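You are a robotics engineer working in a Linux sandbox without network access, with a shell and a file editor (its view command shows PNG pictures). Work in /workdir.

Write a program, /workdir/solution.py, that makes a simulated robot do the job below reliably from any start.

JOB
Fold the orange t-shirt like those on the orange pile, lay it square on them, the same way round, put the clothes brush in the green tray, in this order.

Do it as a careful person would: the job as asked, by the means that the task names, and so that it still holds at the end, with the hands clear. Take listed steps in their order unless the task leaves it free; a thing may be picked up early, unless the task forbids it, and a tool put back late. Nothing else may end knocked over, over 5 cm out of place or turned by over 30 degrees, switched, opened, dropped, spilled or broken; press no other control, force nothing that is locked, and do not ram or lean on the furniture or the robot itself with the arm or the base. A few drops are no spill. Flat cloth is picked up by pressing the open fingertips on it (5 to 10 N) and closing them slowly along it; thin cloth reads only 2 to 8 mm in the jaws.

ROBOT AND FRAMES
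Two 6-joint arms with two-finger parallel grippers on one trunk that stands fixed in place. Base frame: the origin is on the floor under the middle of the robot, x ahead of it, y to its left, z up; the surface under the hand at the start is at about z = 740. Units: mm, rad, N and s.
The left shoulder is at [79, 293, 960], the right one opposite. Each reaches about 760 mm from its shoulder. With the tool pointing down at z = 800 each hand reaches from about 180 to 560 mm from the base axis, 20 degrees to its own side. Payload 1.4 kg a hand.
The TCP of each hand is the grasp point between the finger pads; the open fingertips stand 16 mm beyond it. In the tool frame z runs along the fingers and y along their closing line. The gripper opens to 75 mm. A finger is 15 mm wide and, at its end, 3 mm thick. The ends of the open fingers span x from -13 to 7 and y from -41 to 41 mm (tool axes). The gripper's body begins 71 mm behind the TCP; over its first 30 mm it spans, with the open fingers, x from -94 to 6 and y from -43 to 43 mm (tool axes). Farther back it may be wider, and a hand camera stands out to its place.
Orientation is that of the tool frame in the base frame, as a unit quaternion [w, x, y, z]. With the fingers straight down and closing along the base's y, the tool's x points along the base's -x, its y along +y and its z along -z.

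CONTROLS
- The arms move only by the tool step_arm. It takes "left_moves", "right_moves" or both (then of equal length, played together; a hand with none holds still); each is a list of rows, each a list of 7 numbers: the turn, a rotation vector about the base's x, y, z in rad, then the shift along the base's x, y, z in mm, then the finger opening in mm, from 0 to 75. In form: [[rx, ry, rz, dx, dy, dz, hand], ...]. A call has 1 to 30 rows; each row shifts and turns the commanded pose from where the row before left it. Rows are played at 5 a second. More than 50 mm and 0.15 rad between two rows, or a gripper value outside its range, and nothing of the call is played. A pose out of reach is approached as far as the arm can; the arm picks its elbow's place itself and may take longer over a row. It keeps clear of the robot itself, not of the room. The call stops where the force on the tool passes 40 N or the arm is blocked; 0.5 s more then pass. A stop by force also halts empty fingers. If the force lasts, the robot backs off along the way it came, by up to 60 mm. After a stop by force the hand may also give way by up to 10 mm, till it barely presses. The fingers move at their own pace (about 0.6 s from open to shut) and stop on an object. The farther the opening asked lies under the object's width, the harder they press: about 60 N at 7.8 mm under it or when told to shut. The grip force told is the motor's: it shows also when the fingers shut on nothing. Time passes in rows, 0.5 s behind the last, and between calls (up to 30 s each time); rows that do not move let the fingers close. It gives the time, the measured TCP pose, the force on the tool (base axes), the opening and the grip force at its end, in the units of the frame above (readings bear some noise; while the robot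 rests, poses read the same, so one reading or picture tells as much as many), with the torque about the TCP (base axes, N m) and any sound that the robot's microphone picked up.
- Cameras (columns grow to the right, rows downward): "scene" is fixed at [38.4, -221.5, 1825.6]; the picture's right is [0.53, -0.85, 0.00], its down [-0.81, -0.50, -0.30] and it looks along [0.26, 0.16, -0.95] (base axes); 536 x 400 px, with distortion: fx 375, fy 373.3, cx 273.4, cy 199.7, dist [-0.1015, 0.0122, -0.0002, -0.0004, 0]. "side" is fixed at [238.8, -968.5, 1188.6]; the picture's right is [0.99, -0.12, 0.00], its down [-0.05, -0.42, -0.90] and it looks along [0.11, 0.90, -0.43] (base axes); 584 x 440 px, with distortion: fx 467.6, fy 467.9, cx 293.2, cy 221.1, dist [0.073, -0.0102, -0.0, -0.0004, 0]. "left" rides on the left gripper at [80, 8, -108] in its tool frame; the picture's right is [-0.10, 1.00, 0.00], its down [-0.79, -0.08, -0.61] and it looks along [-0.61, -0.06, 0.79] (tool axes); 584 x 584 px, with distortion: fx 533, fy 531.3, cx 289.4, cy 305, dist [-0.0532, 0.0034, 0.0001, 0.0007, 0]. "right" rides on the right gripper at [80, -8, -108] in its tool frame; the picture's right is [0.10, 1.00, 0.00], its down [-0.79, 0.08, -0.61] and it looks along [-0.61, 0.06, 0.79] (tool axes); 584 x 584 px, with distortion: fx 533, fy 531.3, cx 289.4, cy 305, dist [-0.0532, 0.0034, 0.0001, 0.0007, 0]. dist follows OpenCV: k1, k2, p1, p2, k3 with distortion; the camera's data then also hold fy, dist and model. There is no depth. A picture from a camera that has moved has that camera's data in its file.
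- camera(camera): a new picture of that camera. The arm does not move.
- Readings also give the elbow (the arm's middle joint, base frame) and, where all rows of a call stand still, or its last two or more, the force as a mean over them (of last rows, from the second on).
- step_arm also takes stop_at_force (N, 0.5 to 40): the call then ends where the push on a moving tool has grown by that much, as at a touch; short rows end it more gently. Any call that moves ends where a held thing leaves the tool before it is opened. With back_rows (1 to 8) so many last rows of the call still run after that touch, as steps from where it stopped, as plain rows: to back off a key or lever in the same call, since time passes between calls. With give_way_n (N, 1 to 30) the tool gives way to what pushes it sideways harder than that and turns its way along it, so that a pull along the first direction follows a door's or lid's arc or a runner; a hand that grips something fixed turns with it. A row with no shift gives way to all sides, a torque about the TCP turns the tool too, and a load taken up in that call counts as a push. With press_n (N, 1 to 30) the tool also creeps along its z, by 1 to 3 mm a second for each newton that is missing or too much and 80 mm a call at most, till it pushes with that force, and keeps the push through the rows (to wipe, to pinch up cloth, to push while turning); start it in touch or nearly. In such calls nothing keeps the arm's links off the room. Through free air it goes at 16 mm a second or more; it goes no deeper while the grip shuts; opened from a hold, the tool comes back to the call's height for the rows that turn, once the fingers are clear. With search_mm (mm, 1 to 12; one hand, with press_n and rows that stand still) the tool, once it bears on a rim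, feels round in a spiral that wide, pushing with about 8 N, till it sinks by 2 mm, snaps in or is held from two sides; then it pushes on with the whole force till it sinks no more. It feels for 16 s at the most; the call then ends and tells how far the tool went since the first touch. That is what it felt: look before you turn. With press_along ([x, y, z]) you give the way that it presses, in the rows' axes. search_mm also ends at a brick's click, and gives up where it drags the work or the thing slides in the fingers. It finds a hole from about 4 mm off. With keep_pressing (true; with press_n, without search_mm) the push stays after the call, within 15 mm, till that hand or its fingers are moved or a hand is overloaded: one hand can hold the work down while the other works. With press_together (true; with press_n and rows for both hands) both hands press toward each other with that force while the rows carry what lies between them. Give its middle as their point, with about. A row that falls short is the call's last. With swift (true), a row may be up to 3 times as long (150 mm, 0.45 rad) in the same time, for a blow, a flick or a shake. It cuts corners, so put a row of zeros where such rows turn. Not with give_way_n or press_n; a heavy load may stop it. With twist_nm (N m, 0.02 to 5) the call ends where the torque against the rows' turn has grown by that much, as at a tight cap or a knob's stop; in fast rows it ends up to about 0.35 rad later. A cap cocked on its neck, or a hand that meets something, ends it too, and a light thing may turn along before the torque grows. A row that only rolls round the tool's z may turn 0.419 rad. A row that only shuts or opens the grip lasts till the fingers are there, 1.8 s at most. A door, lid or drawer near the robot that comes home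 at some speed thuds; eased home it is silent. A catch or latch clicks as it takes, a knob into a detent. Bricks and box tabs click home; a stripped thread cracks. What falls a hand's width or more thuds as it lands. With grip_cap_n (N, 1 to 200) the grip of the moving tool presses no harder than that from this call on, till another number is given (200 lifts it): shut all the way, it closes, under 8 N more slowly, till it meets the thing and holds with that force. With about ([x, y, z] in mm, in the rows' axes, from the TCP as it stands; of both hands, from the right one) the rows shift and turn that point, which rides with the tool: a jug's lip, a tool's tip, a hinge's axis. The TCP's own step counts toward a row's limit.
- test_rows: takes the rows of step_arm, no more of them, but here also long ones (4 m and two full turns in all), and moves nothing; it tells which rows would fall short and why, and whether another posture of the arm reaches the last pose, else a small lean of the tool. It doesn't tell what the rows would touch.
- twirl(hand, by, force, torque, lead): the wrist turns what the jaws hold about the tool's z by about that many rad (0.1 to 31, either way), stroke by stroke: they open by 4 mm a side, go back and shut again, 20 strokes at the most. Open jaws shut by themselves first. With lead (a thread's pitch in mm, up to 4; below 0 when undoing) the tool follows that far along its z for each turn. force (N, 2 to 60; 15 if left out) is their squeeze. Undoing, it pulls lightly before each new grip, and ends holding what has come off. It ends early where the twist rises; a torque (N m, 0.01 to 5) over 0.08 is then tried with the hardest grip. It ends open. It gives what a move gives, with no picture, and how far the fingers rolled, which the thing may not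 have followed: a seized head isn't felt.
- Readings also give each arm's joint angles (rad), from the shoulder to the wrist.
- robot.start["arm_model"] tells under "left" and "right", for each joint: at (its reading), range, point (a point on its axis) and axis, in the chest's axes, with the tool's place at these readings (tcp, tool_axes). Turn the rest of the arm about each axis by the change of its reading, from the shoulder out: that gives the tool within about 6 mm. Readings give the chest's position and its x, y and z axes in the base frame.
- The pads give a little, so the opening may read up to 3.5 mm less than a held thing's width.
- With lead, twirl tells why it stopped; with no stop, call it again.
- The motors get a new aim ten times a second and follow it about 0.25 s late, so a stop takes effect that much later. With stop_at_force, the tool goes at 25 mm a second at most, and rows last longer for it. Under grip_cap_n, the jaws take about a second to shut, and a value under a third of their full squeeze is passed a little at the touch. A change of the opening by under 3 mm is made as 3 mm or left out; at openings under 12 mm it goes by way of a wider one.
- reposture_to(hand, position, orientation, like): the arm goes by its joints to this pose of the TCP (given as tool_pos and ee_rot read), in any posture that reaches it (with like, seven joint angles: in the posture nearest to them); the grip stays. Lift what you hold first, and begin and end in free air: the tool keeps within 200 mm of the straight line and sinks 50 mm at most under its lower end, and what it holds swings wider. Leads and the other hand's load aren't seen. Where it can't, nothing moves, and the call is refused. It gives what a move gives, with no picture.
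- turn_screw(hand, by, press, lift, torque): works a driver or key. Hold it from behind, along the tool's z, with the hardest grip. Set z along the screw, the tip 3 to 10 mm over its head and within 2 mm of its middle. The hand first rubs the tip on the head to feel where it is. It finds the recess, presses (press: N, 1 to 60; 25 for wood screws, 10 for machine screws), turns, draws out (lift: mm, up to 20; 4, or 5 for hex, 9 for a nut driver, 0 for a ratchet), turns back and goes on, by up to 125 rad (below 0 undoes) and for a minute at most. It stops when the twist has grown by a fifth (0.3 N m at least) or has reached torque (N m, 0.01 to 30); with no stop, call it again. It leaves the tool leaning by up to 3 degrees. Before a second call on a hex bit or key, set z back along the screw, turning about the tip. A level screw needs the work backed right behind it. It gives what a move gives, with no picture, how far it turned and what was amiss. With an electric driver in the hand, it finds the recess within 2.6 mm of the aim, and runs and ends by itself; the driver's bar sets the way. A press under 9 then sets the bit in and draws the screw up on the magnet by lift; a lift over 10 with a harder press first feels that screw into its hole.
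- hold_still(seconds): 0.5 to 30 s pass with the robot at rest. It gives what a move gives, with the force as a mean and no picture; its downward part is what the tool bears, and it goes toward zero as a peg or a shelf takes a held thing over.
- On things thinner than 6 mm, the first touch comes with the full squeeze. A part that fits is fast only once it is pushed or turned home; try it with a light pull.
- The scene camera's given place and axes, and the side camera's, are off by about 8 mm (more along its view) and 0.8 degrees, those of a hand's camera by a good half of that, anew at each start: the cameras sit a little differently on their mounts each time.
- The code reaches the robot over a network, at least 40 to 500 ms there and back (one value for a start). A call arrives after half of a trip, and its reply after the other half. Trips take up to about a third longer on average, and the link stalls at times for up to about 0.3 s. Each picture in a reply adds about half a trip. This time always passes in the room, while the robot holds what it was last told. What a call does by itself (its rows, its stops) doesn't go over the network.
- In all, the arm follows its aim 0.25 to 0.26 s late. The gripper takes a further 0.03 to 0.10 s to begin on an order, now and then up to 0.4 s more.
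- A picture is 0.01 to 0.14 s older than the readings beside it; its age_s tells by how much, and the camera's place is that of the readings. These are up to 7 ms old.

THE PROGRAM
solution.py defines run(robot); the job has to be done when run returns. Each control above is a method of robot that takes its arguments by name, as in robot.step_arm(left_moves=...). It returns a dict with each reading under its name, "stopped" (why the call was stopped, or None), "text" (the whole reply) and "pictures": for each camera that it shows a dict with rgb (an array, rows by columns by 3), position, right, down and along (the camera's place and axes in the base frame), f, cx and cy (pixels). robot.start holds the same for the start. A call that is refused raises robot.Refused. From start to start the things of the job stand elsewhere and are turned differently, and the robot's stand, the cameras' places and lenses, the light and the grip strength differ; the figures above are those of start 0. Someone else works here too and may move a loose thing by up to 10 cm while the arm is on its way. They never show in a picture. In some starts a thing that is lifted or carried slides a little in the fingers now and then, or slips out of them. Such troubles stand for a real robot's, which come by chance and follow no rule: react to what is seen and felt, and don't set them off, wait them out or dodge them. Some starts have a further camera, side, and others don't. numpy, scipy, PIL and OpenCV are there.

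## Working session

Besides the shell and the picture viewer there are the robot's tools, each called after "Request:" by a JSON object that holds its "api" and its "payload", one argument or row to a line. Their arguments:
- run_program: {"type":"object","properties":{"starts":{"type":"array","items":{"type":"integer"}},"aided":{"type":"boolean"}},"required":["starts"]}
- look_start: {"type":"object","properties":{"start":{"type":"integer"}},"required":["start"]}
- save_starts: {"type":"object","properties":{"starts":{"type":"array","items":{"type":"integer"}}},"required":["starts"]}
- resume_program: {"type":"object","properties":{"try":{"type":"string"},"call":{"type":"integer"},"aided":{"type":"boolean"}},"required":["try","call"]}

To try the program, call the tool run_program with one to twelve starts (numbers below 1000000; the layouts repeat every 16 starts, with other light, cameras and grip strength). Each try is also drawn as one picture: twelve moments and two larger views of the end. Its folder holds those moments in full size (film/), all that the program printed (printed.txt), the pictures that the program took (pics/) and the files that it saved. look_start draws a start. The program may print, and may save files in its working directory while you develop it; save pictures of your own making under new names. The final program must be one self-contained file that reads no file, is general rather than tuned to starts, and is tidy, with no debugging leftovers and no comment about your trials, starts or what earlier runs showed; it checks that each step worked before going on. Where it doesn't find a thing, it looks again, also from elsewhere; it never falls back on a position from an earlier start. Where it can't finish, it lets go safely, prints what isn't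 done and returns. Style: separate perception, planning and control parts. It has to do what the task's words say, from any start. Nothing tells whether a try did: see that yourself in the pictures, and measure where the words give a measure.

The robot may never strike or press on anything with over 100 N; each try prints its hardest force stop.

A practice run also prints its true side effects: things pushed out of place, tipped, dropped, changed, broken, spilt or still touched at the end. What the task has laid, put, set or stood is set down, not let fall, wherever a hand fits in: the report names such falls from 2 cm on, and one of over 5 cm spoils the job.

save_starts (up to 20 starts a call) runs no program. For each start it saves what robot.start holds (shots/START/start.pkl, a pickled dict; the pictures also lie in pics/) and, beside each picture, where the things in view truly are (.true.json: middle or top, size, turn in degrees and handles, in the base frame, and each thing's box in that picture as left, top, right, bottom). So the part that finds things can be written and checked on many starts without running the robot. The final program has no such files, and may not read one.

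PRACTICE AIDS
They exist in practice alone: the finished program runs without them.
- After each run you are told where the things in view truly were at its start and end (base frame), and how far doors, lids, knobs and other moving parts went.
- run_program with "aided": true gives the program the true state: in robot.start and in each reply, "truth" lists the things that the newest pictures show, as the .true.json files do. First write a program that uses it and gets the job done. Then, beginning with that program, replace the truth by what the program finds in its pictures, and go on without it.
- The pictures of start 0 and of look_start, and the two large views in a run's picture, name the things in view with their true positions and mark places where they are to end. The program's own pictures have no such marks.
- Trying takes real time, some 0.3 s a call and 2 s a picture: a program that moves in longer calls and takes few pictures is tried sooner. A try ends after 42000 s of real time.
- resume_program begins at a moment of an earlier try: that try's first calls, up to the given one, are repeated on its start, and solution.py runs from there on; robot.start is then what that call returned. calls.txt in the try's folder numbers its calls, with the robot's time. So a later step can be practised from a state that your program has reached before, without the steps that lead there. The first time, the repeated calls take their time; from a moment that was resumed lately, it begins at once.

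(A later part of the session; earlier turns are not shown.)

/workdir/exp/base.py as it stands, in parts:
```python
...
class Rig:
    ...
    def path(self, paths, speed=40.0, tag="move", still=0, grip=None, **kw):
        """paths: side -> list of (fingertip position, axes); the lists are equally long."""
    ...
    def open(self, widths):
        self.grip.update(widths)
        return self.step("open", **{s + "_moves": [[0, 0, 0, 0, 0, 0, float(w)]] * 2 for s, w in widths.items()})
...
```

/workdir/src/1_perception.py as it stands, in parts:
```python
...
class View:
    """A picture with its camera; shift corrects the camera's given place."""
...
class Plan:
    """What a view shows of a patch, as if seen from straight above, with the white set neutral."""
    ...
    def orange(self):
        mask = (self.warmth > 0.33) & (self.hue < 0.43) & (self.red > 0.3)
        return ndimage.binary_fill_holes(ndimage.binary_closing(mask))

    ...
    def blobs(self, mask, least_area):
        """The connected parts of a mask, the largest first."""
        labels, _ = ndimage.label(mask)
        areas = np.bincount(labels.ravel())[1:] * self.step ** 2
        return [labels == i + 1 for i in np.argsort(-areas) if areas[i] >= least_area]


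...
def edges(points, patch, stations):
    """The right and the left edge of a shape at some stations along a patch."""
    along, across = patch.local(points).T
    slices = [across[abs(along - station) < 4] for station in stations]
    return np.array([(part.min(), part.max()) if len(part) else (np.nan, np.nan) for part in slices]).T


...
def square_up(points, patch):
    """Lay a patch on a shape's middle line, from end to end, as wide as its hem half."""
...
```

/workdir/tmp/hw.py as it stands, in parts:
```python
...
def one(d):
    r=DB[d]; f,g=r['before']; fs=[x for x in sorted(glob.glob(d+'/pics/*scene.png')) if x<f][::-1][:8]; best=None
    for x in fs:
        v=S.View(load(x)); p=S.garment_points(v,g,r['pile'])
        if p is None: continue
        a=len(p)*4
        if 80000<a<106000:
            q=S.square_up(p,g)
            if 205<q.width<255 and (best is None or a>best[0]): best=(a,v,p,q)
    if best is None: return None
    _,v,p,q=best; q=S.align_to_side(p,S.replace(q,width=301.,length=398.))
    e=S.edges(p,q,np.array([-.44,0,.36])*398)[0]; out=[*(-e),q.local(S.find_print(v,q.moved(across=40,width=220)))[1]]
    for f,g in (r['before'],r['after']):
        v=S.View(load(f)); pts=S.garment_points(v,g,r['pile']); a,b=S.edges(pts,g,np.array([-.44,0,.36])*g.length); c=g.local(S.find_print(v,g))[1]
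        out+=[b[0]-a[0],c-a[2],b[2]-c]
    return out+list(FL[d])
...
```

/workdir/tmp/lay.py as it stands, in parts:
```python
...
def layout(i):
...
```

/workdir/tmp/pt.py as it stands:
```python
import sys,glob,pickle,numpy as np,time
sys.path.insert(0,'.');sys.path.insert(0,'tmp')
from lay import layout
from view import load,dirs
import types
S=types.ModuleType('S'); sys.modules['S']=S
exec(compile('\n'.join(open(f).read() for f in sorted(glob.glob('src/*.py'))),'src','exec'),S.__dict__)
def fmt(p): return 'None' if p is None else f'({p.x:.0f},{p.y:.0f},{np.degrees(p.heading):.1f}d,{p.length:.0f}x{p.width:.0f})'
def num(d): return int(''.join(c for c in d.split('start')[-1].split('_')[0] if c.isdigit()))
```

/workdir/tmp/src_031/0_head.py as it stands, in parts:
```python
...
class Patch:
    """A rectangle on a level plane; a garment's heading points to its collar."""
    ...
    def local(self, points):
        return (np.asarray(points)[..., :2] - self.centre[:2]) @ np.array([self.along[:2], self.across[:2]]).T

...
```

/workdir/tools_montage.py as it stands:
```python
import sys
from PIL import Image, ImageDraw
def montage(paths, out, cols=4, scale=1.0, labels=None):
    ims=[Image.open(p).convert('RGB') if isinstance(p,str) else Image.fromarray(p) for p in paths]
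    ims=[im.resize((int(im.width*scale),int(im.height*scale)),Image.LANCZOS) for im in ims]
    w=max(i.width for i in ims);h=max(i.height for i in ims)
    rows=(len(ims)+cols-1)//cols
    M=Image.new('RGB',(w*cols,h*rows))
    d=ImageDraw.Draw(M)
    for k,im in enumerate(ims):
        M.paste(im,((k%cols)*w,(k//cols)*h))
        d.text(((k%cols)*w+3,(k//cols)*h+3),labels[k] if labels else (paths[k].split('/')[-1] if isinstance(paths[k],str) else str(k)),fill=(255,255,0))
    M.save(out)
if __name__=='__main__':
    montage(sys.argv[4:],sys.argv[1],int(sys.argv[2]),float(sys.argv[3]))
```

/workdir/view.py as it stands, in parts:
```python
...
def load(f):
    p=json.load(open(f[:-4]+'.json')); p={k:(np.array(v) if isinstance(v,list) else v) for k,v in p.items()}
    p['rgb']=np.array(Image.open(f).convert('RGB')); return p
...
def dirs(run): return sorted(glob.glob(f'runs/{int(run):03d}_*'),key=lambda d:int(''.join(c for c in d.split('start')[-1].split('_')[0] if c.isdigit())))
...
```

View /workdir/tmp/a.png

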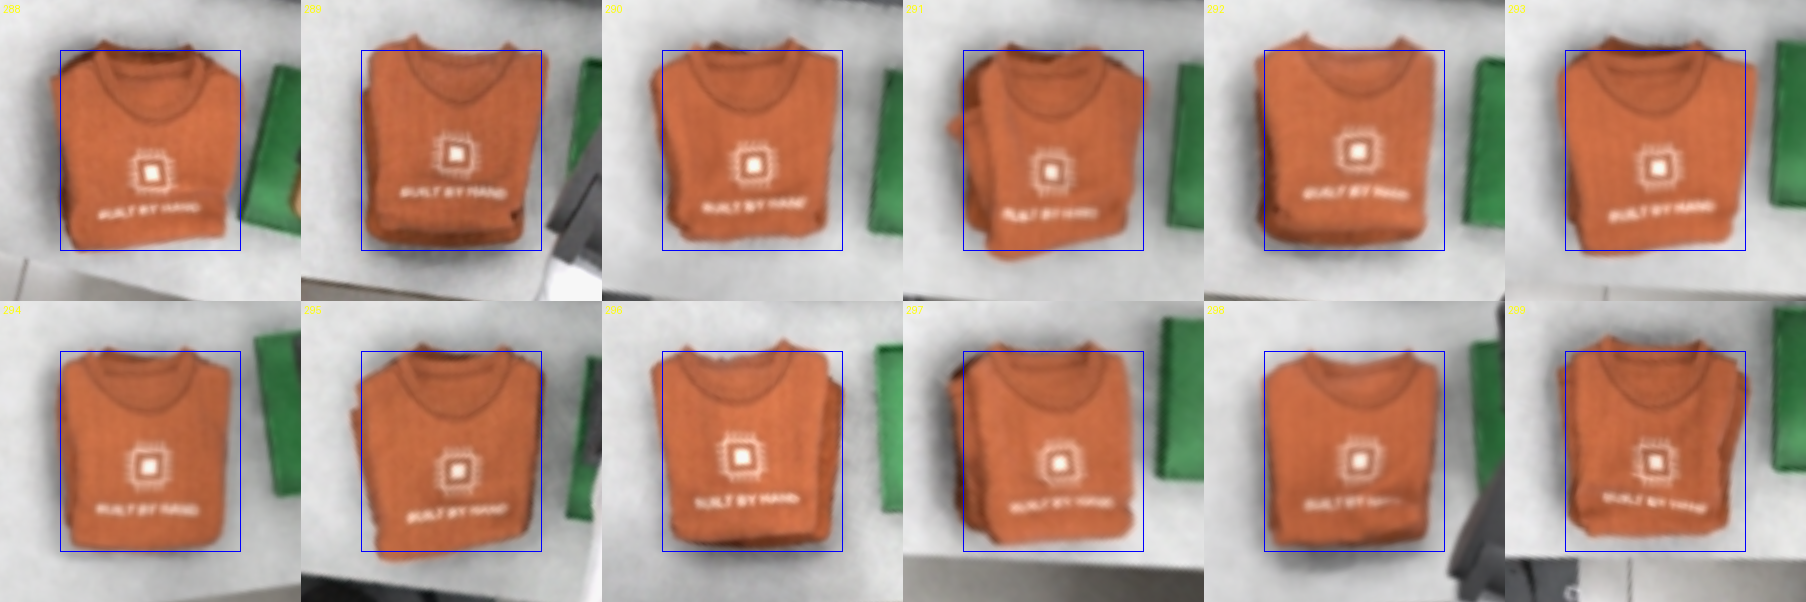

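View /workdir/runs/036_start291/film.png

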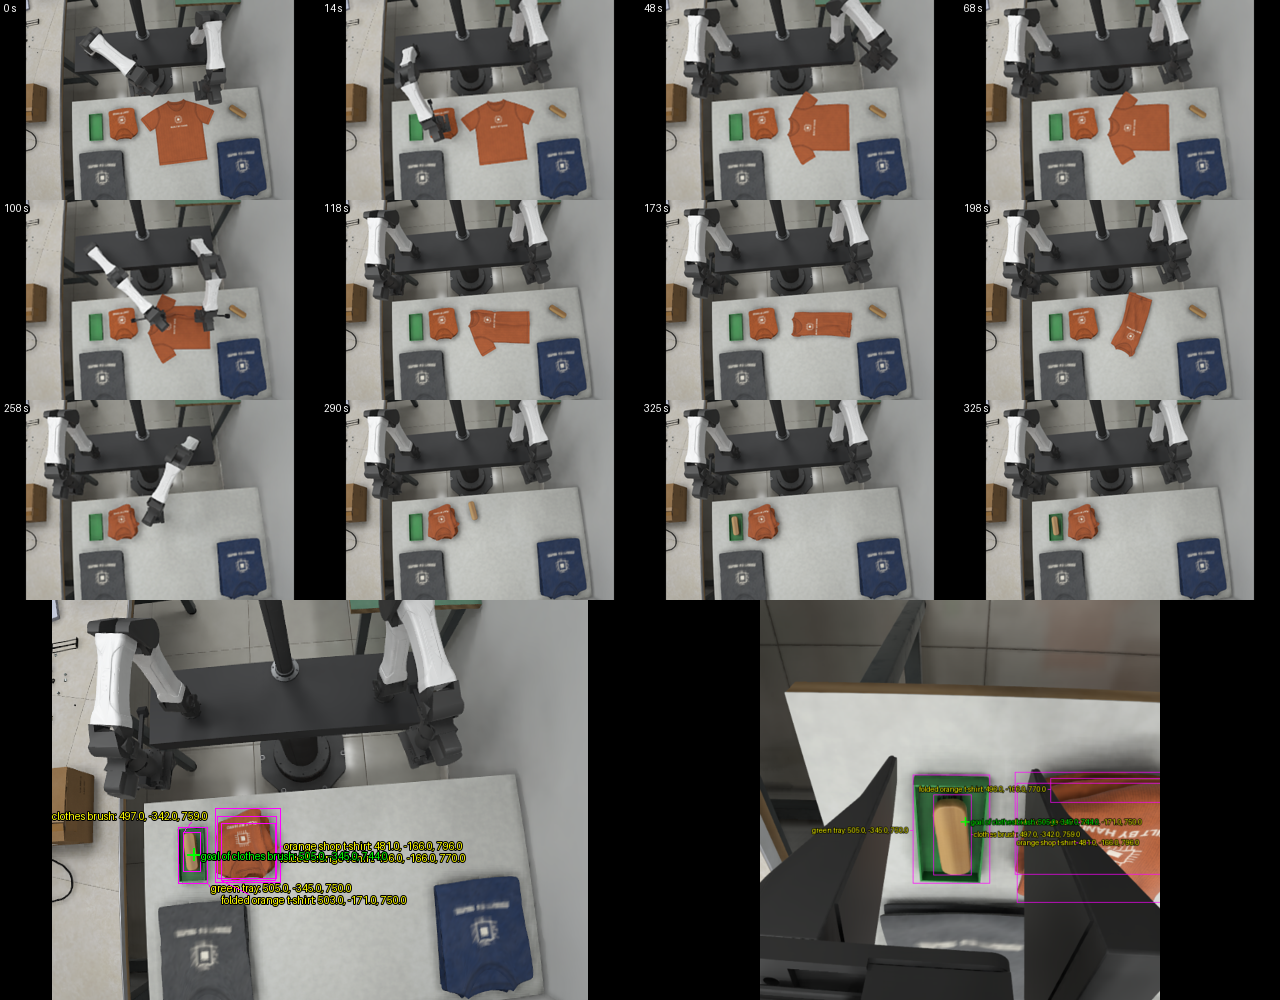

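Request:
{"api": "run_program", "payload": {
  "starts": [300,301,302,303,307,308,309,310,311,317,323,327]
}}

```text
start 300: the program ran to its end; ended at 256 s after 112 calls; force stops 0; side effects: none; picture: runs/037_start300/film.png
truly, at the start (base frame, mm): orange shop t-shirt middle [512.0, 35.0, 742.0], its own corners (two of the hem, then the upper outer ends) [[722.0, -109.0, 742.0], [712.0, 192.0, 743.0], [403.0, 261.0, 743.0], [419.0, -199.0, 743.0]], the middle of its top edge [332.0, 29.0, 742.0], 100% lying open; clothes brush middle [461.0, 353.0, 755.0], turned -67.0 degrees; green tray top [455.0, -495.0, 744.0], turned -90.0 degrees; folded orange t-shirt middle [438.0, -321.0, 770.0], turned -89.0 degrees; folded orange t-shirt middle [445.0, -327.0, 750.0], turned -91.0 degrees
truly, at the end (base frame, mm): orange shop t-shirt middle [440.0, -326.0, 794.0], its own corners (two of the hem, then the upper outer ends) [[515.0, -312.0, 792.0], [518.0, -336.0, 791.0], [511.0, -309.0, 795.0], [495.0, -350.0, 803.0]], the middle of its top edge [530.0, -335.0, 783.0], 29% lying open; clothes brush middle [452.0, -494.0, 759.0], turned -93.0 degrees; green tray top [455.0, -495.0, 744.0], turned -90.0 degrees; folded orange t-shirt middle [438.0, -321.0, 770.0], turned -89.0 degrees; folded orange t-shirt middle [445.0, -327.0, 750.0], turned -91.0 degrees; green tray middle [455.0, -495.0, 750.0], turned -90.0 degrees

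start 301: the program ran to its end; ended at 267 s after 112 calls; force stops 0; side effects: none; picture: runs/037_start301/film.png
truly, at the start (base frame, mm): orange shop t-shirt middle [462.0, 135.0, 742.0], its own corners (two of the hem, then the upper outer ends) [[672.0, -9.0, 742.0], [662.0, 292.0, 743.0], [353.0, 361.0, 743.0], [369.0, -99.0, 743.0]], the middle of its top edge [282.0, 129.0, 742.0], 100% lying open; clothes brush middle [435.0, 542.0, 755.0], turned -17.0 degrees; green tray top [405.0, -395.0, 744.0], turned -90.0 degrees; folded orange t-shirt middle [388.0, -221.0, 770.0], turned -89.0 degrees; folded orange t-shirt middle [395.0, -227.0, 750.0], turned -91.0 degrees; green tray middle [405.0, -395.0, 750.0], turned -90.0 degrees
truly, at the end (base frame, mm): orange shop t-shirt middle [381.0, -232.0, 794.0], its own corners (two of the hem, then the upper outer ends) [[471.0, -186.0, 785.0], [475.0, -277.0, 788.0], [447.0, -201.0, 792.0], [420.0, -277.0, 798.0]], the middle of its top edge [474.0, -224.0, 786.0], 27% lying open; clothes brush middle [395.0, -394.0, 759.0], turned -91.0 degrees; green tray top [405.0, -395.0, 744.0], turned -90.0 degrees; green tray middle [405.0, -395.0, 750.0], turned -90.0 degrees; folded orange t-shirt middle [388.0, -221.0, 770.0], turned -89.0 degrees; folded orange t-shirt middle [395.0, -227.0, 750.0], turned -91.0 degrees; crushed cardboard box middle [234.0, -850.0, 870.0], turned 0.0 degrees

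start 302: the program ran to its end; ended at 302 s after 115 calls; force stops 0; side effects: none; picture: runs/037_start302/film.png
truly, at the start (base frame, mm): orange shop t-shirt middle [412.0, 135.0, 742.0], its own corners (two of the hem, then the upper outer ends) [[622.0, -9.0, 742.0], [612.0, 292.0, 743.0], [303.0, 361.0, 743.0], [319.0, -99.0, 743.0]], the middle of its top edge [232.0, 129.0, 742.0], 100% lying open; clothes brush middle [256.0, 396.0, 755.0], turned -179.0 degrees; green tray top [355.0, -395.0, 744.0], turned -90.0 degrees; folded orange t-shirt middle [338.0, -214.0, 770.0], turned -83.0 degrees; folded orange t-shirt middle [345.0, -216.0, 750.0], turned -85.0 degrees; green tray middle [355.0, -395.0, 750.0], turned -90.0 degrees
truly, at the end (base frame, mm): orange shop t-shirt middle [335.0, -220.0, 795.0], its own corners (two of the hem, then the upper outer ends) [[417.0, -198.0, 786.0], [423.0, -260.0, 787.0], [376.0, -180.0, 796.0], [394.0, -246.0, 803.0]], the middle of its top edge [423.0, -227.0, 784.0], 26% lying open; clothes brush middle [352.0, -395.0, 759.0], turned 90.0 degrees; green tray top [355.0, -395.0, 744.0], turned -90.0 degrees; green tray middle [355.0, -395.0, 750.0], turned -90.0 degrees; crushed cardboard box middle [184.0, -850.0, 870.0], turned 0.0 degrees; folded orange t-shirt middle [338.0, -214.0, 770.0], turned -83.0 degrees; folded orange t-shirt middle [345.0, -217.0, 750.0], turned -85.0 degrees

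start 303: the program ran to its end; ended at 255 s after 115 calls; force stops 0; side effects: none; picture: runs/037_start303/film.png
truly, at the start (base frame, mm): orange shop t-shirt middle [462.0, -15.0, 742.0], its own corners (two of the hem, then the upper outer ends) [[672.0, -159.0, 742.0], [662.0, 142.0, 743.0], [353.0, 211.0, 743.0], [369.0, -249.0, 743.0]], the middle of its top edge [282.0, -21.0, 742.0], 100% lying open; clothes brush middle [451.0, 314.0, 755.0], turned -77.0 degrees; green tray top [405.0, -545.0, 744.0], turned -90.0 degrees; folded orange t-shirt middle [395.0, -363.0, 770.0], turned -89.0 degrees; folded orange t-shirt middle [402.0, -369.0, 750.0], turned -91.0 degrees; green tray middle [405.0, -545.0, 750.0], turned -90.0 degrees
truly, at the end (base frame, mm): orange shop t-shirt middle [390.0, -359.0, 796.0], its own corners (two of the hem, then the upper outer ends) [[448.0, -340.0, 792.0], [483.0, -382.0, 787.0], [426.0, -319.0, 795.0], [450.0, -393.0, 801.0]], the middle of its top edge [486.0, -368.0, 785.0], 26% lying open; clothes brush middle [402.0, -545.0, 759.0], turned -90.0 degrees; green tray top [405.0, -545.0, 744.0], turned -90.0 degrees; folded orange t-shirt middle [395.0, -363.0, 770.0], turned -89.0 degrees; folded orange t-shirt middle [402.0, -369.0, 750.0], turned -91.0 degrees; green tray middle [405.0, -545.0, 750.0], turned -90.0 degrees

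start 307: the program ran to its end; ended at 279 s after 116 calls; force stops 0; side effects: none; picture: runs/037_start307/film.png
truly, at the start (base frame, mm): orange shop t-shirt middle [562.0, 185.0, 742.0], its own corners (two of the hem, then the upper outer ends) [[772.0, 41.0, 742.0], [762.0, 342.0, 743.0], [453.0, 411.0, 743.0], [469.0, -49.0, 743.0]], the middle of its top edge [382.0, 179.0, 742.0], 100% lying open; clothes brush middle [480.0, 567.0, 755.0], turned -38.0 degrees; green tray top [505.0, -345.0, 744.0], turned -90.0 degrees; folded orange t-shirt middle [496.0, -166.0, 770.0], turned -86.0 degrees; folded orange t-shirt middle [503.0, -171.0, 750.0], turned -88.0 degrees; green tray middle [505.0, -345.0, 750.0], turned -90.0 degrees
truly, at the end (base frame, mm): orange shop t-shirt middle [490.0, -167.0, 796.0], its own corners (two of the hem, then the upper outer ends) [[572.0, -109.0, 785.0], [575.0, -180.0, 788.0], [543.0, -147.0, 788.0], [528.0, -212.0, 801.0]], the middle of its top edge [582.0, -147.0, 783.0], 26% lying open; clothes brush middle [503.0, -341.0, 759.0], turned -85.0 degrees; green tray top [505.0, -342.0, 744.0], turned -90.0 degrees; green tray middle [505.0, -342.0, 750.0], turned -90.0 degrees; folded orange t-shirt middle [496.0, -166.0, 770.0], turned -86.0 degrees; folded orange t-shirt middle [503.0, -171.0, 750.0], turned -88.0 degrees

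start 308: the program ran to its end; ended at 263 s after 115 calls; force stops 0; side effects: none; picture: runs/037_start308/film.png
truly, at the start (base frame, mm): orange shop t-shirt middle [562.0, -15.0, 742.0], its own corners (two of the hem, then the upper outer ends) [[772.0, -159.0, 742.0], [762.0, 142.0, 743.0], [453.0, 211.0, 743.0], [469.0, -249.0, 743.0]], the middle of its top edge [382.0, -21.0, 742.0], 100% lying open; clothes brush middle [419.0, 388.0, 755.0], turned -3.0 degrees; green tray top [505.0, -545.0, 744.0], turned -90.0 degrees; folded orange t-shirt middle [478.0, -362.0, 770.0], turned -85.0 degrees; folded orange t-shirt middle [485.0, -367.0, 750.0], turned -88.0 degrees; green tray middle [505.0, -545.0, 750.0], turned -90.0 degrees
truly, at the end (base frame, mm): orange shop t-shirt middle [478.0, -356.0, 796.0], its own corners (two of the hem, then the upper outer ends) [[541.0, -330.0, 795.0], [569.0, -402.0, 788.0], [516.0, -318.0, 801.0], [529.0, -383.0, 802.0]], the middle of its top edge [569.0, -369.0, 786.0], 27% lying open; clothes brush middle [501.0, -545.0, 759.0], turned -93.0 degrees; green tray top [505.0, -545.0, 744.0], turned -90.0 degrees; folded orange t-shirt middle [478.0, -362.0, 770.0], turned -85.0 degrees; folded orange t-shirt middle [485.0, -367.0, 750.0], turned -88.0 degrees; green tray middle [505.0, -545.0, 750.0], turned -90.0 degrees

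start 309: the program ran to its end; ended at 262 s after 112 calls; force stops 0; side effects: none; picture: runs/037_start309/film.png
truly, at the start (base frame, mm): orange shop t-shirt middle [462.0, 35.0, 742.0], its own corners (two of the hem, then the upper outer ends) [[672.0, -109.0, 742.0], [662.0, 192.0, 743.0], [353.0, 261.0, 743.0], [369.0, -199.0, 743.0]], the middle of its top edge [282.0, 29.0, 742.0], 100% lying open; clothes brush middle [415.0, 429.0, 755.0], turned -62.0 degrees; green tray top [405.0, -495.0, 744.0], turned -90.0 degrees; folded orange t-shirt middle [384.0, -318.0, 770.0], turned -87.0 degrees; folded orange t-shirt middle [391.0, -324.0, 750.0], turned -90.0 degrees
truly, at the end (base frame, mm): orange shop t-shirt middle [373.0, -316.0, 797.0], its own corners (two of the hem, then the upper outer ends) [[424.0, -290.0, 789.0], [466.0, -333.0, 787.0], [440.0, -285.0, 796.0], [416.0, -339.0, 802.0]], the middle of its top edge [465.0, -304.0, 784.0], 27% lying open; clothes brush middle [403.0, -495.0, 759.0], turned -91.0 degrees; green tray top [405.0, -495.0, 744.0], turned -90.0 degrees; folded orange t-shirt middle [384.0, -318.0, 770.0], turned -87.0 degrees; folded orange t-shirt middle [391.0, -324.0, 750.0], turned -90.0 degrees; green tray middle [405.0, -495.0, 750.0], turned -90.0 degrees

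start 310: the program ran to its end; ended at 299 s after 117 calls; force stops 0; side effects: none; picture: runs/037_start310/film.png
truly, at the start (base frame, mm): orange shop t-shirt middle [562.0, 85.0, 742.0], its own corners (two of the hem, then the upper outer ends) [[772.0, -59.0, 742.0], [762.0, 242.0, 743.0], [453.0, 311.0, 743.0], [469.0, -149.0, 743.0]], the middle of its top edge [382.0, 79.0, 742.0], 100% lying open; clothes brush middle [483.0, 399.0, 755.0], turned 127.0 degrees; green tray top [505.0, -445.0, 744.0], turned -90.0 degrees; folded orange t-shirt middle [495.0, -268.0, 770.0], turned -98.0 degrees; folded orange t-shirt middle [498.0, -275.0, 750.0], turned -100.0 degrees; green tray middle [505.0, -445.0, 750.0], turned -90.0 degrees
truly, at the end (base frame, mm): orange shop t-shirt middle [495.0, -256.0, 795.0], its own corners (two of the hem, then the upper outer ends) [[575.0, -233.0, 786.0], [566.0, -304.0, 785.0], [550.0, -224.0, 794.0], [534.0, -318.0, 802.0]], the middle of its top edge [596.0, -269.0, 779.0], 28% lying open; clothes brush middle [506.0, -441.0, 759.0], turned 96.0 degrees; green tray top [505.0, -445.0, 744.0], turned -90.0 degrees; green tray middle [505.0, -445.0, 750.0], turned -90.0 degrees; folded orange t-shirt middle [495.0, -268.0, 770.0], turned -98.0 degrees; folded orange t-shirt middle [498.0, -275.0, 750.0], turned -100.0 degrees

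start 311: the program ran to its end; ended at 321 s after 118 calls; force stops 0; side effects: none; picture: runs/037_start311/film.png
truly, at the start (base frame, mm): orange shop t-shirt middle [462.0, 185.0, 742.0], its own corners (two of the hem, then the upper outer ends) [[672.0, 41.0, 742.0], [662.0, 342.0, 743.0], [353.0, 411.0, 743.0], [369.0, -49.0, 743.0]], the middle of its top edge [282.0, 179.0, 742.0], 100% lying open; clothes brush middle [413.0, 521.0, 755.0], turned 136.0 degrees; green tray top [405.0, -345.0, 744.0], turned -90.0 degrees; folded orange t-shirt middle [382.0, -177.0, 770.0], turned -83.0 degrees; folded orange t-shirt middle [389.0, -180.0, 750.0], turned -85.0 degrees; green tray middle [405.0, -345.0, 750.0], turned -90.0 degrees
truly, at the end (base frame, mm): orange shop t-shirt middle [372.0, -175.0, 793.0], its own corners (two of the hem, then the upper outer ends) [[426.0, -123.0, 789.0], [473.0, -191.0, 785.0], [433.0, -148.0, 786.0], [431.0, -188.0, 796.0]], the middle of its top edge [469.0, -162.0, 783.0], 29% lying open; clothes brush middle [401.0, -344.0, 759.0], turned 90.0 degrees; green tray top [405.0, -345.0, 744.0], turned -90.0 degrees; green tray middle [405.0, -345.0, 750.0], turned -90.0 degrees; folded orange t-shirt middle [382.0, -177.0, 770.0], turned -83.0 degrees; folded orange t-shirt middle [389.0, -180.0, 750.0], turned -85.0 degrees

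start 317: the program ran to its end; ended at 278 s after 114 calls; force stops 0; side effects: none; picture: runs/037_start317/film.png
truly, at the start (base frame, mm): orange shop t-shirt middle [462.0, 135.0, 742.0], its own corners (two of the hem, then the upper outer ends) [[672.0, -9.0, 742.0], [662.0, 292.0, 743.0], [353.0, 361.0, 743.0], [369.0, -99.0, 743.0]], the middle of its top edge [282.0, 129.0, 742.0], 100% lying open; clothes brush middle [435.0, 542.0, 755.0], turned -17.0 degrees; green tray top [405.0, -395.0, 744.0], turned -90.0 degrees; folded orange t-shirt middle [388.0, -221.0, 770.0], turned -89.0 degrees; folded orange t-shirt middle [395.0, -227.0, 750.0], turned -91.0 degrees
truly, at the end (base frame, mm): orange shop t-shirt middle [378.0, -223.0, 793.0], its own corners (two of the hem, then the upper outer ends) [[461.0, -188.0, 795.0], [466.0, -262.0, 792.0], [423.0, -207.0, 792.0], [414.0, -277.0, 797.0]], the middle of its top edge [477.0, -218.0, 787.0], 27% lying open; clothes brush middle [400.0, -393.0, 759.0], turned -91.0 degrees; green tray top [405.0, -395.0, 744.0], turned -90.0 degrees; green tray middle [405.0, -395.0, 750.0], turned -90.0 degrees; crushed cardboard box middle [234.0, -850.0, 870.0], turned 0.0 degrees; folded orange t-shirt middle [388.0, -221.0, 770.0], turned -89.0 degrees; folded orange t-shirt middle [395.0, -227.0, 750.0], turned -91.0 degrees

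start 323: the program ran to its end; ended at 363 s after 123 calls; force stops 0; side effects: none; picture: runs/037_start323/film.png
truly, at the start (base frame, mm): orange shop t-shirt middle [562.0, 185.0, 742.0], its own corners (two of the hem, then the upper outer ends) [[772.0, 41.0, 742.0], [762.0, 342.0, 743.0], [453.0, 411.0, 743.0], [469.0, -49.0, 743.0]], the middle of its top edge [382.0, 179.0, 742.0], 100% lying open; clothes brush middle [480.0, 567.0, 755.0], turned -38.0 degrees; green tray top [505.0, -345.0, 744.0], turned -90.0 degrees; folded orange t-shirt middle [496.0, -166.0, 770.0], turned -86.0 degrees; folded orange t-shirt middle [503.0, -171.0, 750.0], turned -88.0 degrees; green tray middle [505.0, -345.0, 750.0], turned -90.0 degrees
truly, at the end (base frame, mm): orange shop t-shirt middle [484.0, -163.0, 798.0], its own corners (two of the hem, then the upper outer ends) [[542.0, -135.0, 794.0], [564.0, -175.0, 791.0], [516.0, -136.0, 788.0], [553.0, -198.0, 801.0]], the middle of its top edge [581.0, -150.0, 782.0], 26% lying open; clothes brush middle [489.0, -345.0, 759.0], turned -86.0 degrees; green tray top [505.0, -345.0, 744.0], turned -90.0 degrees; green tray middle [505.0, -345.0, 750.0], turned -90.0 degrees; folded orange t-shirt middle [496.0, -166.0, 770.0], turned -86.0 degrees; folded orange t-shirt middle [503.0, -171.0, 750.0], turned -88.0 degrees

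start 327: the program ran to its end; ended at 275 s after 119 calls; force stops 0; side effects: none; picture: runs/037_start327/film.png
truly, at the start (base frame, mm): orange shop t-shirt middle [462.0, 185.0, 742.0], its own corners (two of the hem, then the upper outer ends) [[672.0, 41.0, 742.0], [662.0, 342.0, 743.0], [353.0, 411.0, 743.0], [369.0, -49.0, 743.0]], the middle of its top edge [282.0, 179.0, 742.0], 100% lying open; clothes brush middle [413.0, 521.0, 755.0], turned 136.0 degrees; green tray top [405.0, -345.0, 744.0], turned -90.0 degrees; folded orange t-shirt middle [382.0, -177.0, 770.0], turned -83.0 degrees; folded orange t-shirt middle [389.0, -180.0, 750.0], turned -85.0 degrees; green tray middle [405.0, -345.0, 750.0], turned -90.0 degrees
truly, at the end (base frame, mm): orange shop t-shirt middle [372.0, -183.0, 794.0], its own corners (two of the hem, then the upper outer ends) [[442.0, -98.0, 787.0], [472.0, -215.0, 790.0], [409.0, -135.0, 791.0], [435.0, -203.0, 798.0]], the middle of its top edge [468.0, -179.0, 785.0], 29% lying open; clothes brush middle [404.0, -347.0, 759.0], turned 89.0 degrees; green tray top [405.0, -345.0, 744.0], turned -90.0 degrees; crushed cardboard box middle [234.0, -800.0, 870.0], turned 0.0 degrees; green tray middle [405.0, -345.0, 750.0], turned -90.0 degrees; folded orange t-shirt middle [382.0, -177.0, 770.0], turned -83.0 degrees; folded orange t-shirt middle [389.0, -180.0, 750.0], turned -85.0 degrees
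```

```bash
cd /workdir && python3 tmp/fin.py 037 | sed 's/pile .*|//'; cat runs/037_start*/printed.txt | head
```

```text
300 L12  edges far,near,left,right [  6.   2.  -3. -20.] size 4,17 turn -2 134
301 L13  edges far,near,left,right [ -1.  -6.   1. -23.] size 5,24 turn -3 125
302 L14  edges far,near,left,right [  6.   6.  -2. -10.] size 0,8 turn -5 130
303 L15  edges far,near,left,right [ 5. -4.  4. -3.] size 9,7 turn 2 127
307 L3  edges far,near,left,right [ 5. -5.  5.  4.] size 10,1 turn 1 129
308 L4  edges far,near,left,right [10. -1.  2. -1.] size 11,3 turn -1 128
309 L5  edges far,near,left,right [  3. -16.   9.   0.] size 19,9 turn 0 124
310 L6  edges far,near,left,right [12.  8. 10.  9.] size 4,1 turn 1 131
311 L7  edges far,near,left,right [  2. -15.   6. -12.] size 17,18 turn 2 136
317 L13  edges far,near,left,right [ 6. -2. -5.  2.] size 8,-7 turn 0 128
323 L3  edges far,near,left,right [ 3. -9.  5.  4.] size 12,1 turn 4 140
327 L7  edges far,near,left,right [ 4. -5.  7. -7.] size 9,14 turn 3 132
```

View /workdir/tmp/a.png

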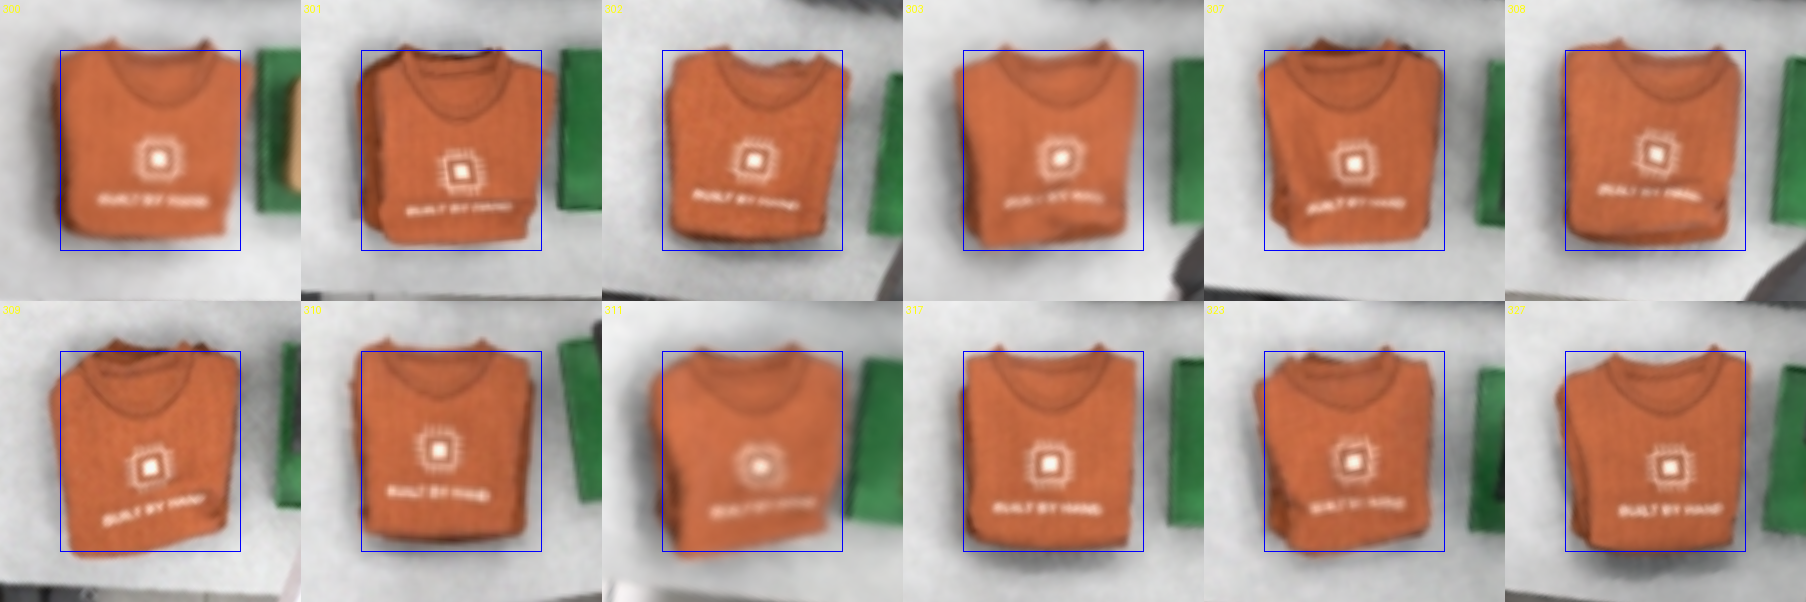

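```bash
cd /workdir && ls runs/036_start291 && head -5 runs/036_start291/calls.txt | cut -c1-300 && for d in runs/036_start* runs/037_start*; do echo "$(basename $d) picks=$(grep -c grip_cap_n $d/calls.txt) stops=$(grep -ci 'stop\b\|left the\|thud' $d/calls.txt)"; done; tail -45 runs/036_start291/calls.txt | cut -c1-200
```

```text
calls.txt
film
film.png
pics
printed.txt
solution.py
1 3.5 s step_arm
2 3.9 s camera
3 6.7 s step_arm
4 7.1 s camera
5 7.8 s camera
036_start288 picks=0 stops=0
036_start289 picks=0 stops=0
036_start290 picks=0 stops=0
036_start291 picks=0 stops=0
036_start292 picks=0 stops=0
036_start293 picks=0 stops=0
036_start294 picks=0 stops=0
036_start295 picks=0 stops=0
036_start296 picks=0 stops=0
036_start297 picks=0 stops=0
036_start298 picks=0 stops=0
036_start299 picks=0 stops=0
037_start300 picks=0 stops=0
037_start301 picks=0 stops=0
037_start302 picks=0 stops=0
037_start303 picks=0 stops=0
037_start307 picks=0 stops=0
037_start308 picks=0 stops=0
037_start309 picks=0 stops=0
037_start310 picks=0 stops=0
037_start311 picks=0 stops=0
037_start317 picks=0 stops=0
037_start323 picks=0 stops=0
037_start327 picks=0 stops=0
90 237.3 s step_arm
91 237.7 s camera
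92 240.3 s step_arm
93 240.6 s camera
94 244.7 s step_arm
95 245.1 s camera
96 246.5 s step_arm
97 248.9 s step_arm
98 252.0 s step_arm
99 257.8 s step_arm
100 260.1 s step_arm
101 262.3 s step_arm
102 263.7 s step_arm
103 265.2 s step_arm
104 269.0 s step_arm
105 269.4 s camera
106 269.9 s camera
107 274.4 s step_arm
108 274.8 s camera
109 276.2 s step_arm
110 278.4 s step_arm
111 281.3 s step_arm
112 284.3 s step_arm
113 285.8 s step_arm
114 289.4 s step_arm
115 289.8 s camera
116 290.4 s camera
117 294.8 s step_arm
118 295.2 s camera
119 296.6 s step_arm
120 298.8 s step_arm
121 301.6 s step_arm
122 307.5 s step_arm
123 307.8 s camera
124 308.3 s camera
125 310.8 s step_arm
126 313.0 s step_arm
127 314.5 s step_arm
128 315.9 s step_arm
129 317.8 s step_arm
130 319.3 s step_arm
131 320.7 s step_arm
132 324.2 s step_arm
133 324.5 s camera
134 325.1 s camera
```

```bash
cd /workdir && python3 - <<'E'
import glob,os,re
for d in sorted(glob.glob('runs/036_start*')+glob.glob('runs/037_start*')):
    ps=sorted(os.listdir(d+'/pics')); ps=[p for p in ps if p.endswith('.png')]
    seq=''.join({'scene':'s','left':'L','right':'R','side':'x'}[p[4:-4]] for p in ps)
    print(os.path.basename(d),seq)
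E
cat tmp/sq.py; ls runs/036_start291/pics | grep png | tail -18 | tr '\n' ' '
```

```text
036_start288 LRsxsssRssLRssssssssssssLssRsRss
036_start289 LRsxsssRssLRssssssssssssLssRsRss
036_start290 LRsxsssRssLRssssssssssssLssRsRss
036_start291 LRsxsssRssLRssssssssssssLssRssRsRss
036_start292 LRsxsssRssLRssssssssssssLssRsRss
036_start293 LRsxsssRssLRsssssssssssssLssRsRss
036_start294 LRsxsssRssLRsssssssssssssLssRsRss
036_start295 LRsxsssRssLRsssssssssssssLssRsRss
036_start296 LRsxsssRssLRssssssssssssLssRsRss
036_start297 LRsxsssRssLRssssssssssssLssRsRss
036_start298 LRsxsssRssLRssssssssssssLssRsRss
036_start299 LRsxsssRssLRssssssssssssLssRsRss
037_start300 LRsxsssRssLRssssssssssssLssRsRss
037_start301 LRsxsssRssLRssssssssssssLssRsRss
037_start302 LRsxsssRssLRssssssssssssLssRsRss
037_start303 LRsxsssRssLRssssssssssssLssRsRss
037_start307 LRsxsssRssLRssssssssssssLssRsRss
037_start308 LRsxsssRssLRssssssssssssLLssRsRss
037_start309 LRsxsssRssLRssssssssssssLssRsRss
037_start310 LRsxsssRssLRssssssssssssLssRsRss
037_start311 LRsxsssRssLRsssssssssssssLssRsRss
037_start317 LRsxsssRssLRssssssssssssLssRsRss
037_start323 LRsxsssRssLRssssssssssssLssRRsRss
037_start327 LRsxsssRssLRssssssssssssLssRsRss
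"""sq.py RUN  start:pic,pic,... ...: rectified scene pictures; pics after '/' are drawn round the pile"""
import sys,glob
sys.path.insert(0,'tmp')
from pt import *
from view import top
from tools_montage import montage
import os
ims=[];lab=[]
for a in sys.argv[2:]:
    n,_,ps=a.partition(':'); n=int(n); d=f'runs/{sys.argv[1]}_start{n}'; A,_,B=ps.partition('/')
    x,y,_=layout(n%16)['orange shop t-shirt']['centre']; px,py,_=layout(n%16)['folded orange t-shirt']['centre']
    for p in filter(None,A.split(',')): ims.append(top(f'{d}/pics/{int(p):03d}_scene.png',(x+240,x-240),(y+220,y-260),1.85)); lab.append(f'{n} {p}')
    for p in filter(None,B.split(',')): ims.append(top(f'{d}/pics/{int(p):03d}_scene.png',(px+160,px-160),(py+160,py-160),1.85*320/480,797)); lab.append(f'{n} {p}')
montage(ims,'tmp/a.png',int(os.environ.get('C',7)),1,lab)
089_scene.png 097_scene.png 098_scene.png 100_scene.png 109_scene.png 113_scene.png 115_scene.png 117_left.png 128_scene.png 129_scene.png 131_right.png 139_scene.png 140_scene.png 142_right.png 148_scene.png 149_right.png 159_scene.png 160_scene.png 
```

```bash
cd /workdir && python3 - <<'E'
from PIL import Image
import numpy as np
from tools_montage import montage
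d='runs/036_start291/pics/'
fs=['129_scene','131_right','139_scene','142_right']
ims=[np.array(Image.open(d+f+'.png').convert('RGB').resize((440,400))) for f in fs]
montage(ims,'tmp/b.png',4,1,fs)
E
ls runs/036_start291/film; sed -n 104,115p runs/036_start291/calls.txt | tr '\n' ';'; echo; tail -22 runs/036_start290/calls.txt | tr '\n' ';'
```

```text
00_0s.png
01_14s.png
02_48s.png
03_68s.png
04_100s.png
05_118s.png
06_173s.png
07_198s.png
08_258s.png
09_290s.png
10_325s.png
11_325s.png
104 269.0 s step_arm;105 269.4 s camera;106 269.9 s camera;107 274.4 s step_arm;108 274.8 s camera;109 276.2 s step_arm;110 278.4 s step_arm;111 281.3 s step_arm;112 284.3 s step_arm;113 285.8 s step_arm;114 289.4 s step_arm;115 289.8 s camera;
87 232.0 s step_arm;88 233.4 s step_arm;89 237.2 s step_arm;90 237.6 s camera;91 240.2 s step_arm;92 240.5 s camera;93 244.9 s step_arm;94 245.2 s camera;95 246.6 s step_arm;96 248.7 s step_arm;97 251.7 s step_arm;98 257.5 s step_arm;99 257.8 s camera;100 258.3 s camera;101 260.8 s step_arm;102 263.0 s step_arm;103 264.4 s step_arm;104 266.2 s step_arm;105 267.8 s step_arm;106 270.4 s step_arm;107 270.7 s camera;108 271.2 s camera;
```

View /workdir/tmp/b.png

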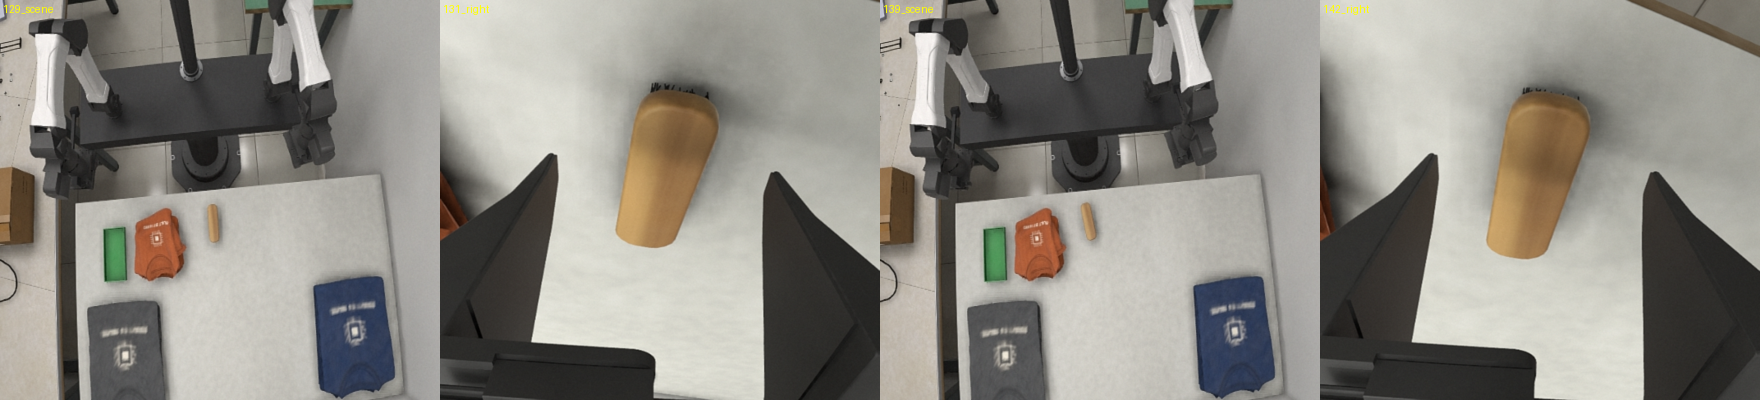

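```bash
cd /workdir && cat tmp/pt.py && cat > tmp/so.py <<'E'
"""so.py RUN: how far the packet's outline sticks out beyond its own straight sides and fold end"""
import sys,glob
sys.path.insert(0,'tmp')
from pt import *
from scipy import ndimage
H=150
def plan(f,patch,shift=0.0): return S.Plan(S.View(load(f),shift),S.replace(patch,length=2*H,width=2*H),1.0)
def blob(p):
    b=[x for x in p.blobs(ndimage.binary_opening(p.orange(),iterations=2),8000) if x[H,H]]
    return b[0] if b else None
for run in sys.argv[1:]:
  for d in dirs(run):
    n=num(d)
    pl=layout(n%16)['folded orange t-shirt']; pile=S.Patch(*pl['centre'][:2],np.radians(pl['yaw']+90),199,180,797.0)
    fs=sorted(glob.glob(d+'/pics/*scene.png'))[-7:]
    def area(f):
        b=blob(plan(f,pile)); return 0 if b is None or b.sum()>48000 else b.sum()
    p=plan(max(fs,key=area),pile); o=blob(p)
    lit=o&(p.red>0.72*np.median(p.red[o])); lit=ndimage.binary_fill_holes(ndimage.binary_closing(ndimage.binary_opening(lit,iterations=1),iterations=5))
    pts=p.points[lit]; box=S.square_up(pts,pile)
    st=np.linspace(-0.42,0.36,40)*box.length; r,l=S.edges(pts,box,st)
    side=S.replace(box,heading=box.heading+np.pi/2); st2=np.linspace(-0.36,0.36,30)*box.width
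    near=S.edges(pts,side,st2)[1]
    q=box.local(pts); ext=np.ptp(q,axis=0)
    print(n,f'L{n%16}',f'out left {np.nanmax(l)-np.nanmedian(l):.0f} right {np.nanmedian(r)-np.nanmin(r):.0f} near {np.nanmax(near)-np.nanmedian(near):.0f}',f'skew {np.degrees(np.arctan(np.polyfit(st2,near,1)[0])):.0f} fill {lit.sum()/ext.prod():.2f}')
E
python3 tmp/so.py 036 037
```

```text
import sys,glob,pickle,numpy as np,time
sys.path.insert(0,'.');sys.path.insert(0,'tmp')
from lay import layout
from view import load,dirs
import types
S=types.ModuleType('S'); sys.modules['S']=S
exec(compile('\n'.join(open(f).read() for f in sorted(glob.glob('src/*.py'))),'src','exec'),S.__dict__)
def fmt(p): return 'None' if p is None else f'({p.x:.0f},{p.y:.0f},{np.degrees(p.heading):.1f}d,{p.length:.0f}x{p.width:.0f})'
def num(d): return int(''.join(c for c in d.split('start')[-1].split('_')[0] if c.isdigit()))
288 L0 out left 15 right 5 near 6 skew 7 fill 0.81
289 L1 out left 6 right 8 near 8 skew 3 fill 0.83
290 L2 out left 7 right 9 near 2 skew 1 fill 0.84
291 L3 out left 23 right 2 near 11 skew 15 fill 0.73
292 L4 out left 13 right 7 near 5 skew -9 fill 0.82
293 L5 out left 9 right 9 near 7 skew 8 fill 0.81
294 L6 out left 3 right 6 near 1 skew 1 fill 0.90
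295 L7 out left 7 right 4 near 7 skew 10 fill 0.82
296 L8 out left 8 right 6 near 3 skew 0 fill 0.84
297 L9 out left 7 right 4 near 4 skew -3 fill 0.83
298 L10 out left 5 right 5 near 4 skew 7 fill 0.87
299 L11 out left 9 right 11 near 2 skew 3 fill 0.83
300 L12 out left 14 right 9 near 2 skew 3 fill 0.83
301 L13 out left 17 right 9 near 3 skew 5 fill 0.79
302 L14 out left 7 right 6 near 2 skew 2 fill 0.86
303 L15 out left 15 right 10 near 4 skew 4 fill 0.83
307 L3 out left 8 right 6 near 2 skew 2 fill 0.85
308 L4 out left 7 right 4 near 3 skew -4 fill 0.87
309 L5 out left 8 right 6 near 4 skew 11 fill 0.82
310 L6 out left 2 right 8 near 1 skew 0 fill 0.89
311 L7 out left 11 right 5 near 9 skew 11 fill 0.80
317 L13 out left 5 right 2 near 1 skew -2 fill 0.91
323 L3 out left 5 right 8 near 4 skew 6 fill 0.83
327 L7 out left 7 right 11 near 2 skew -0 fill 0.83
```

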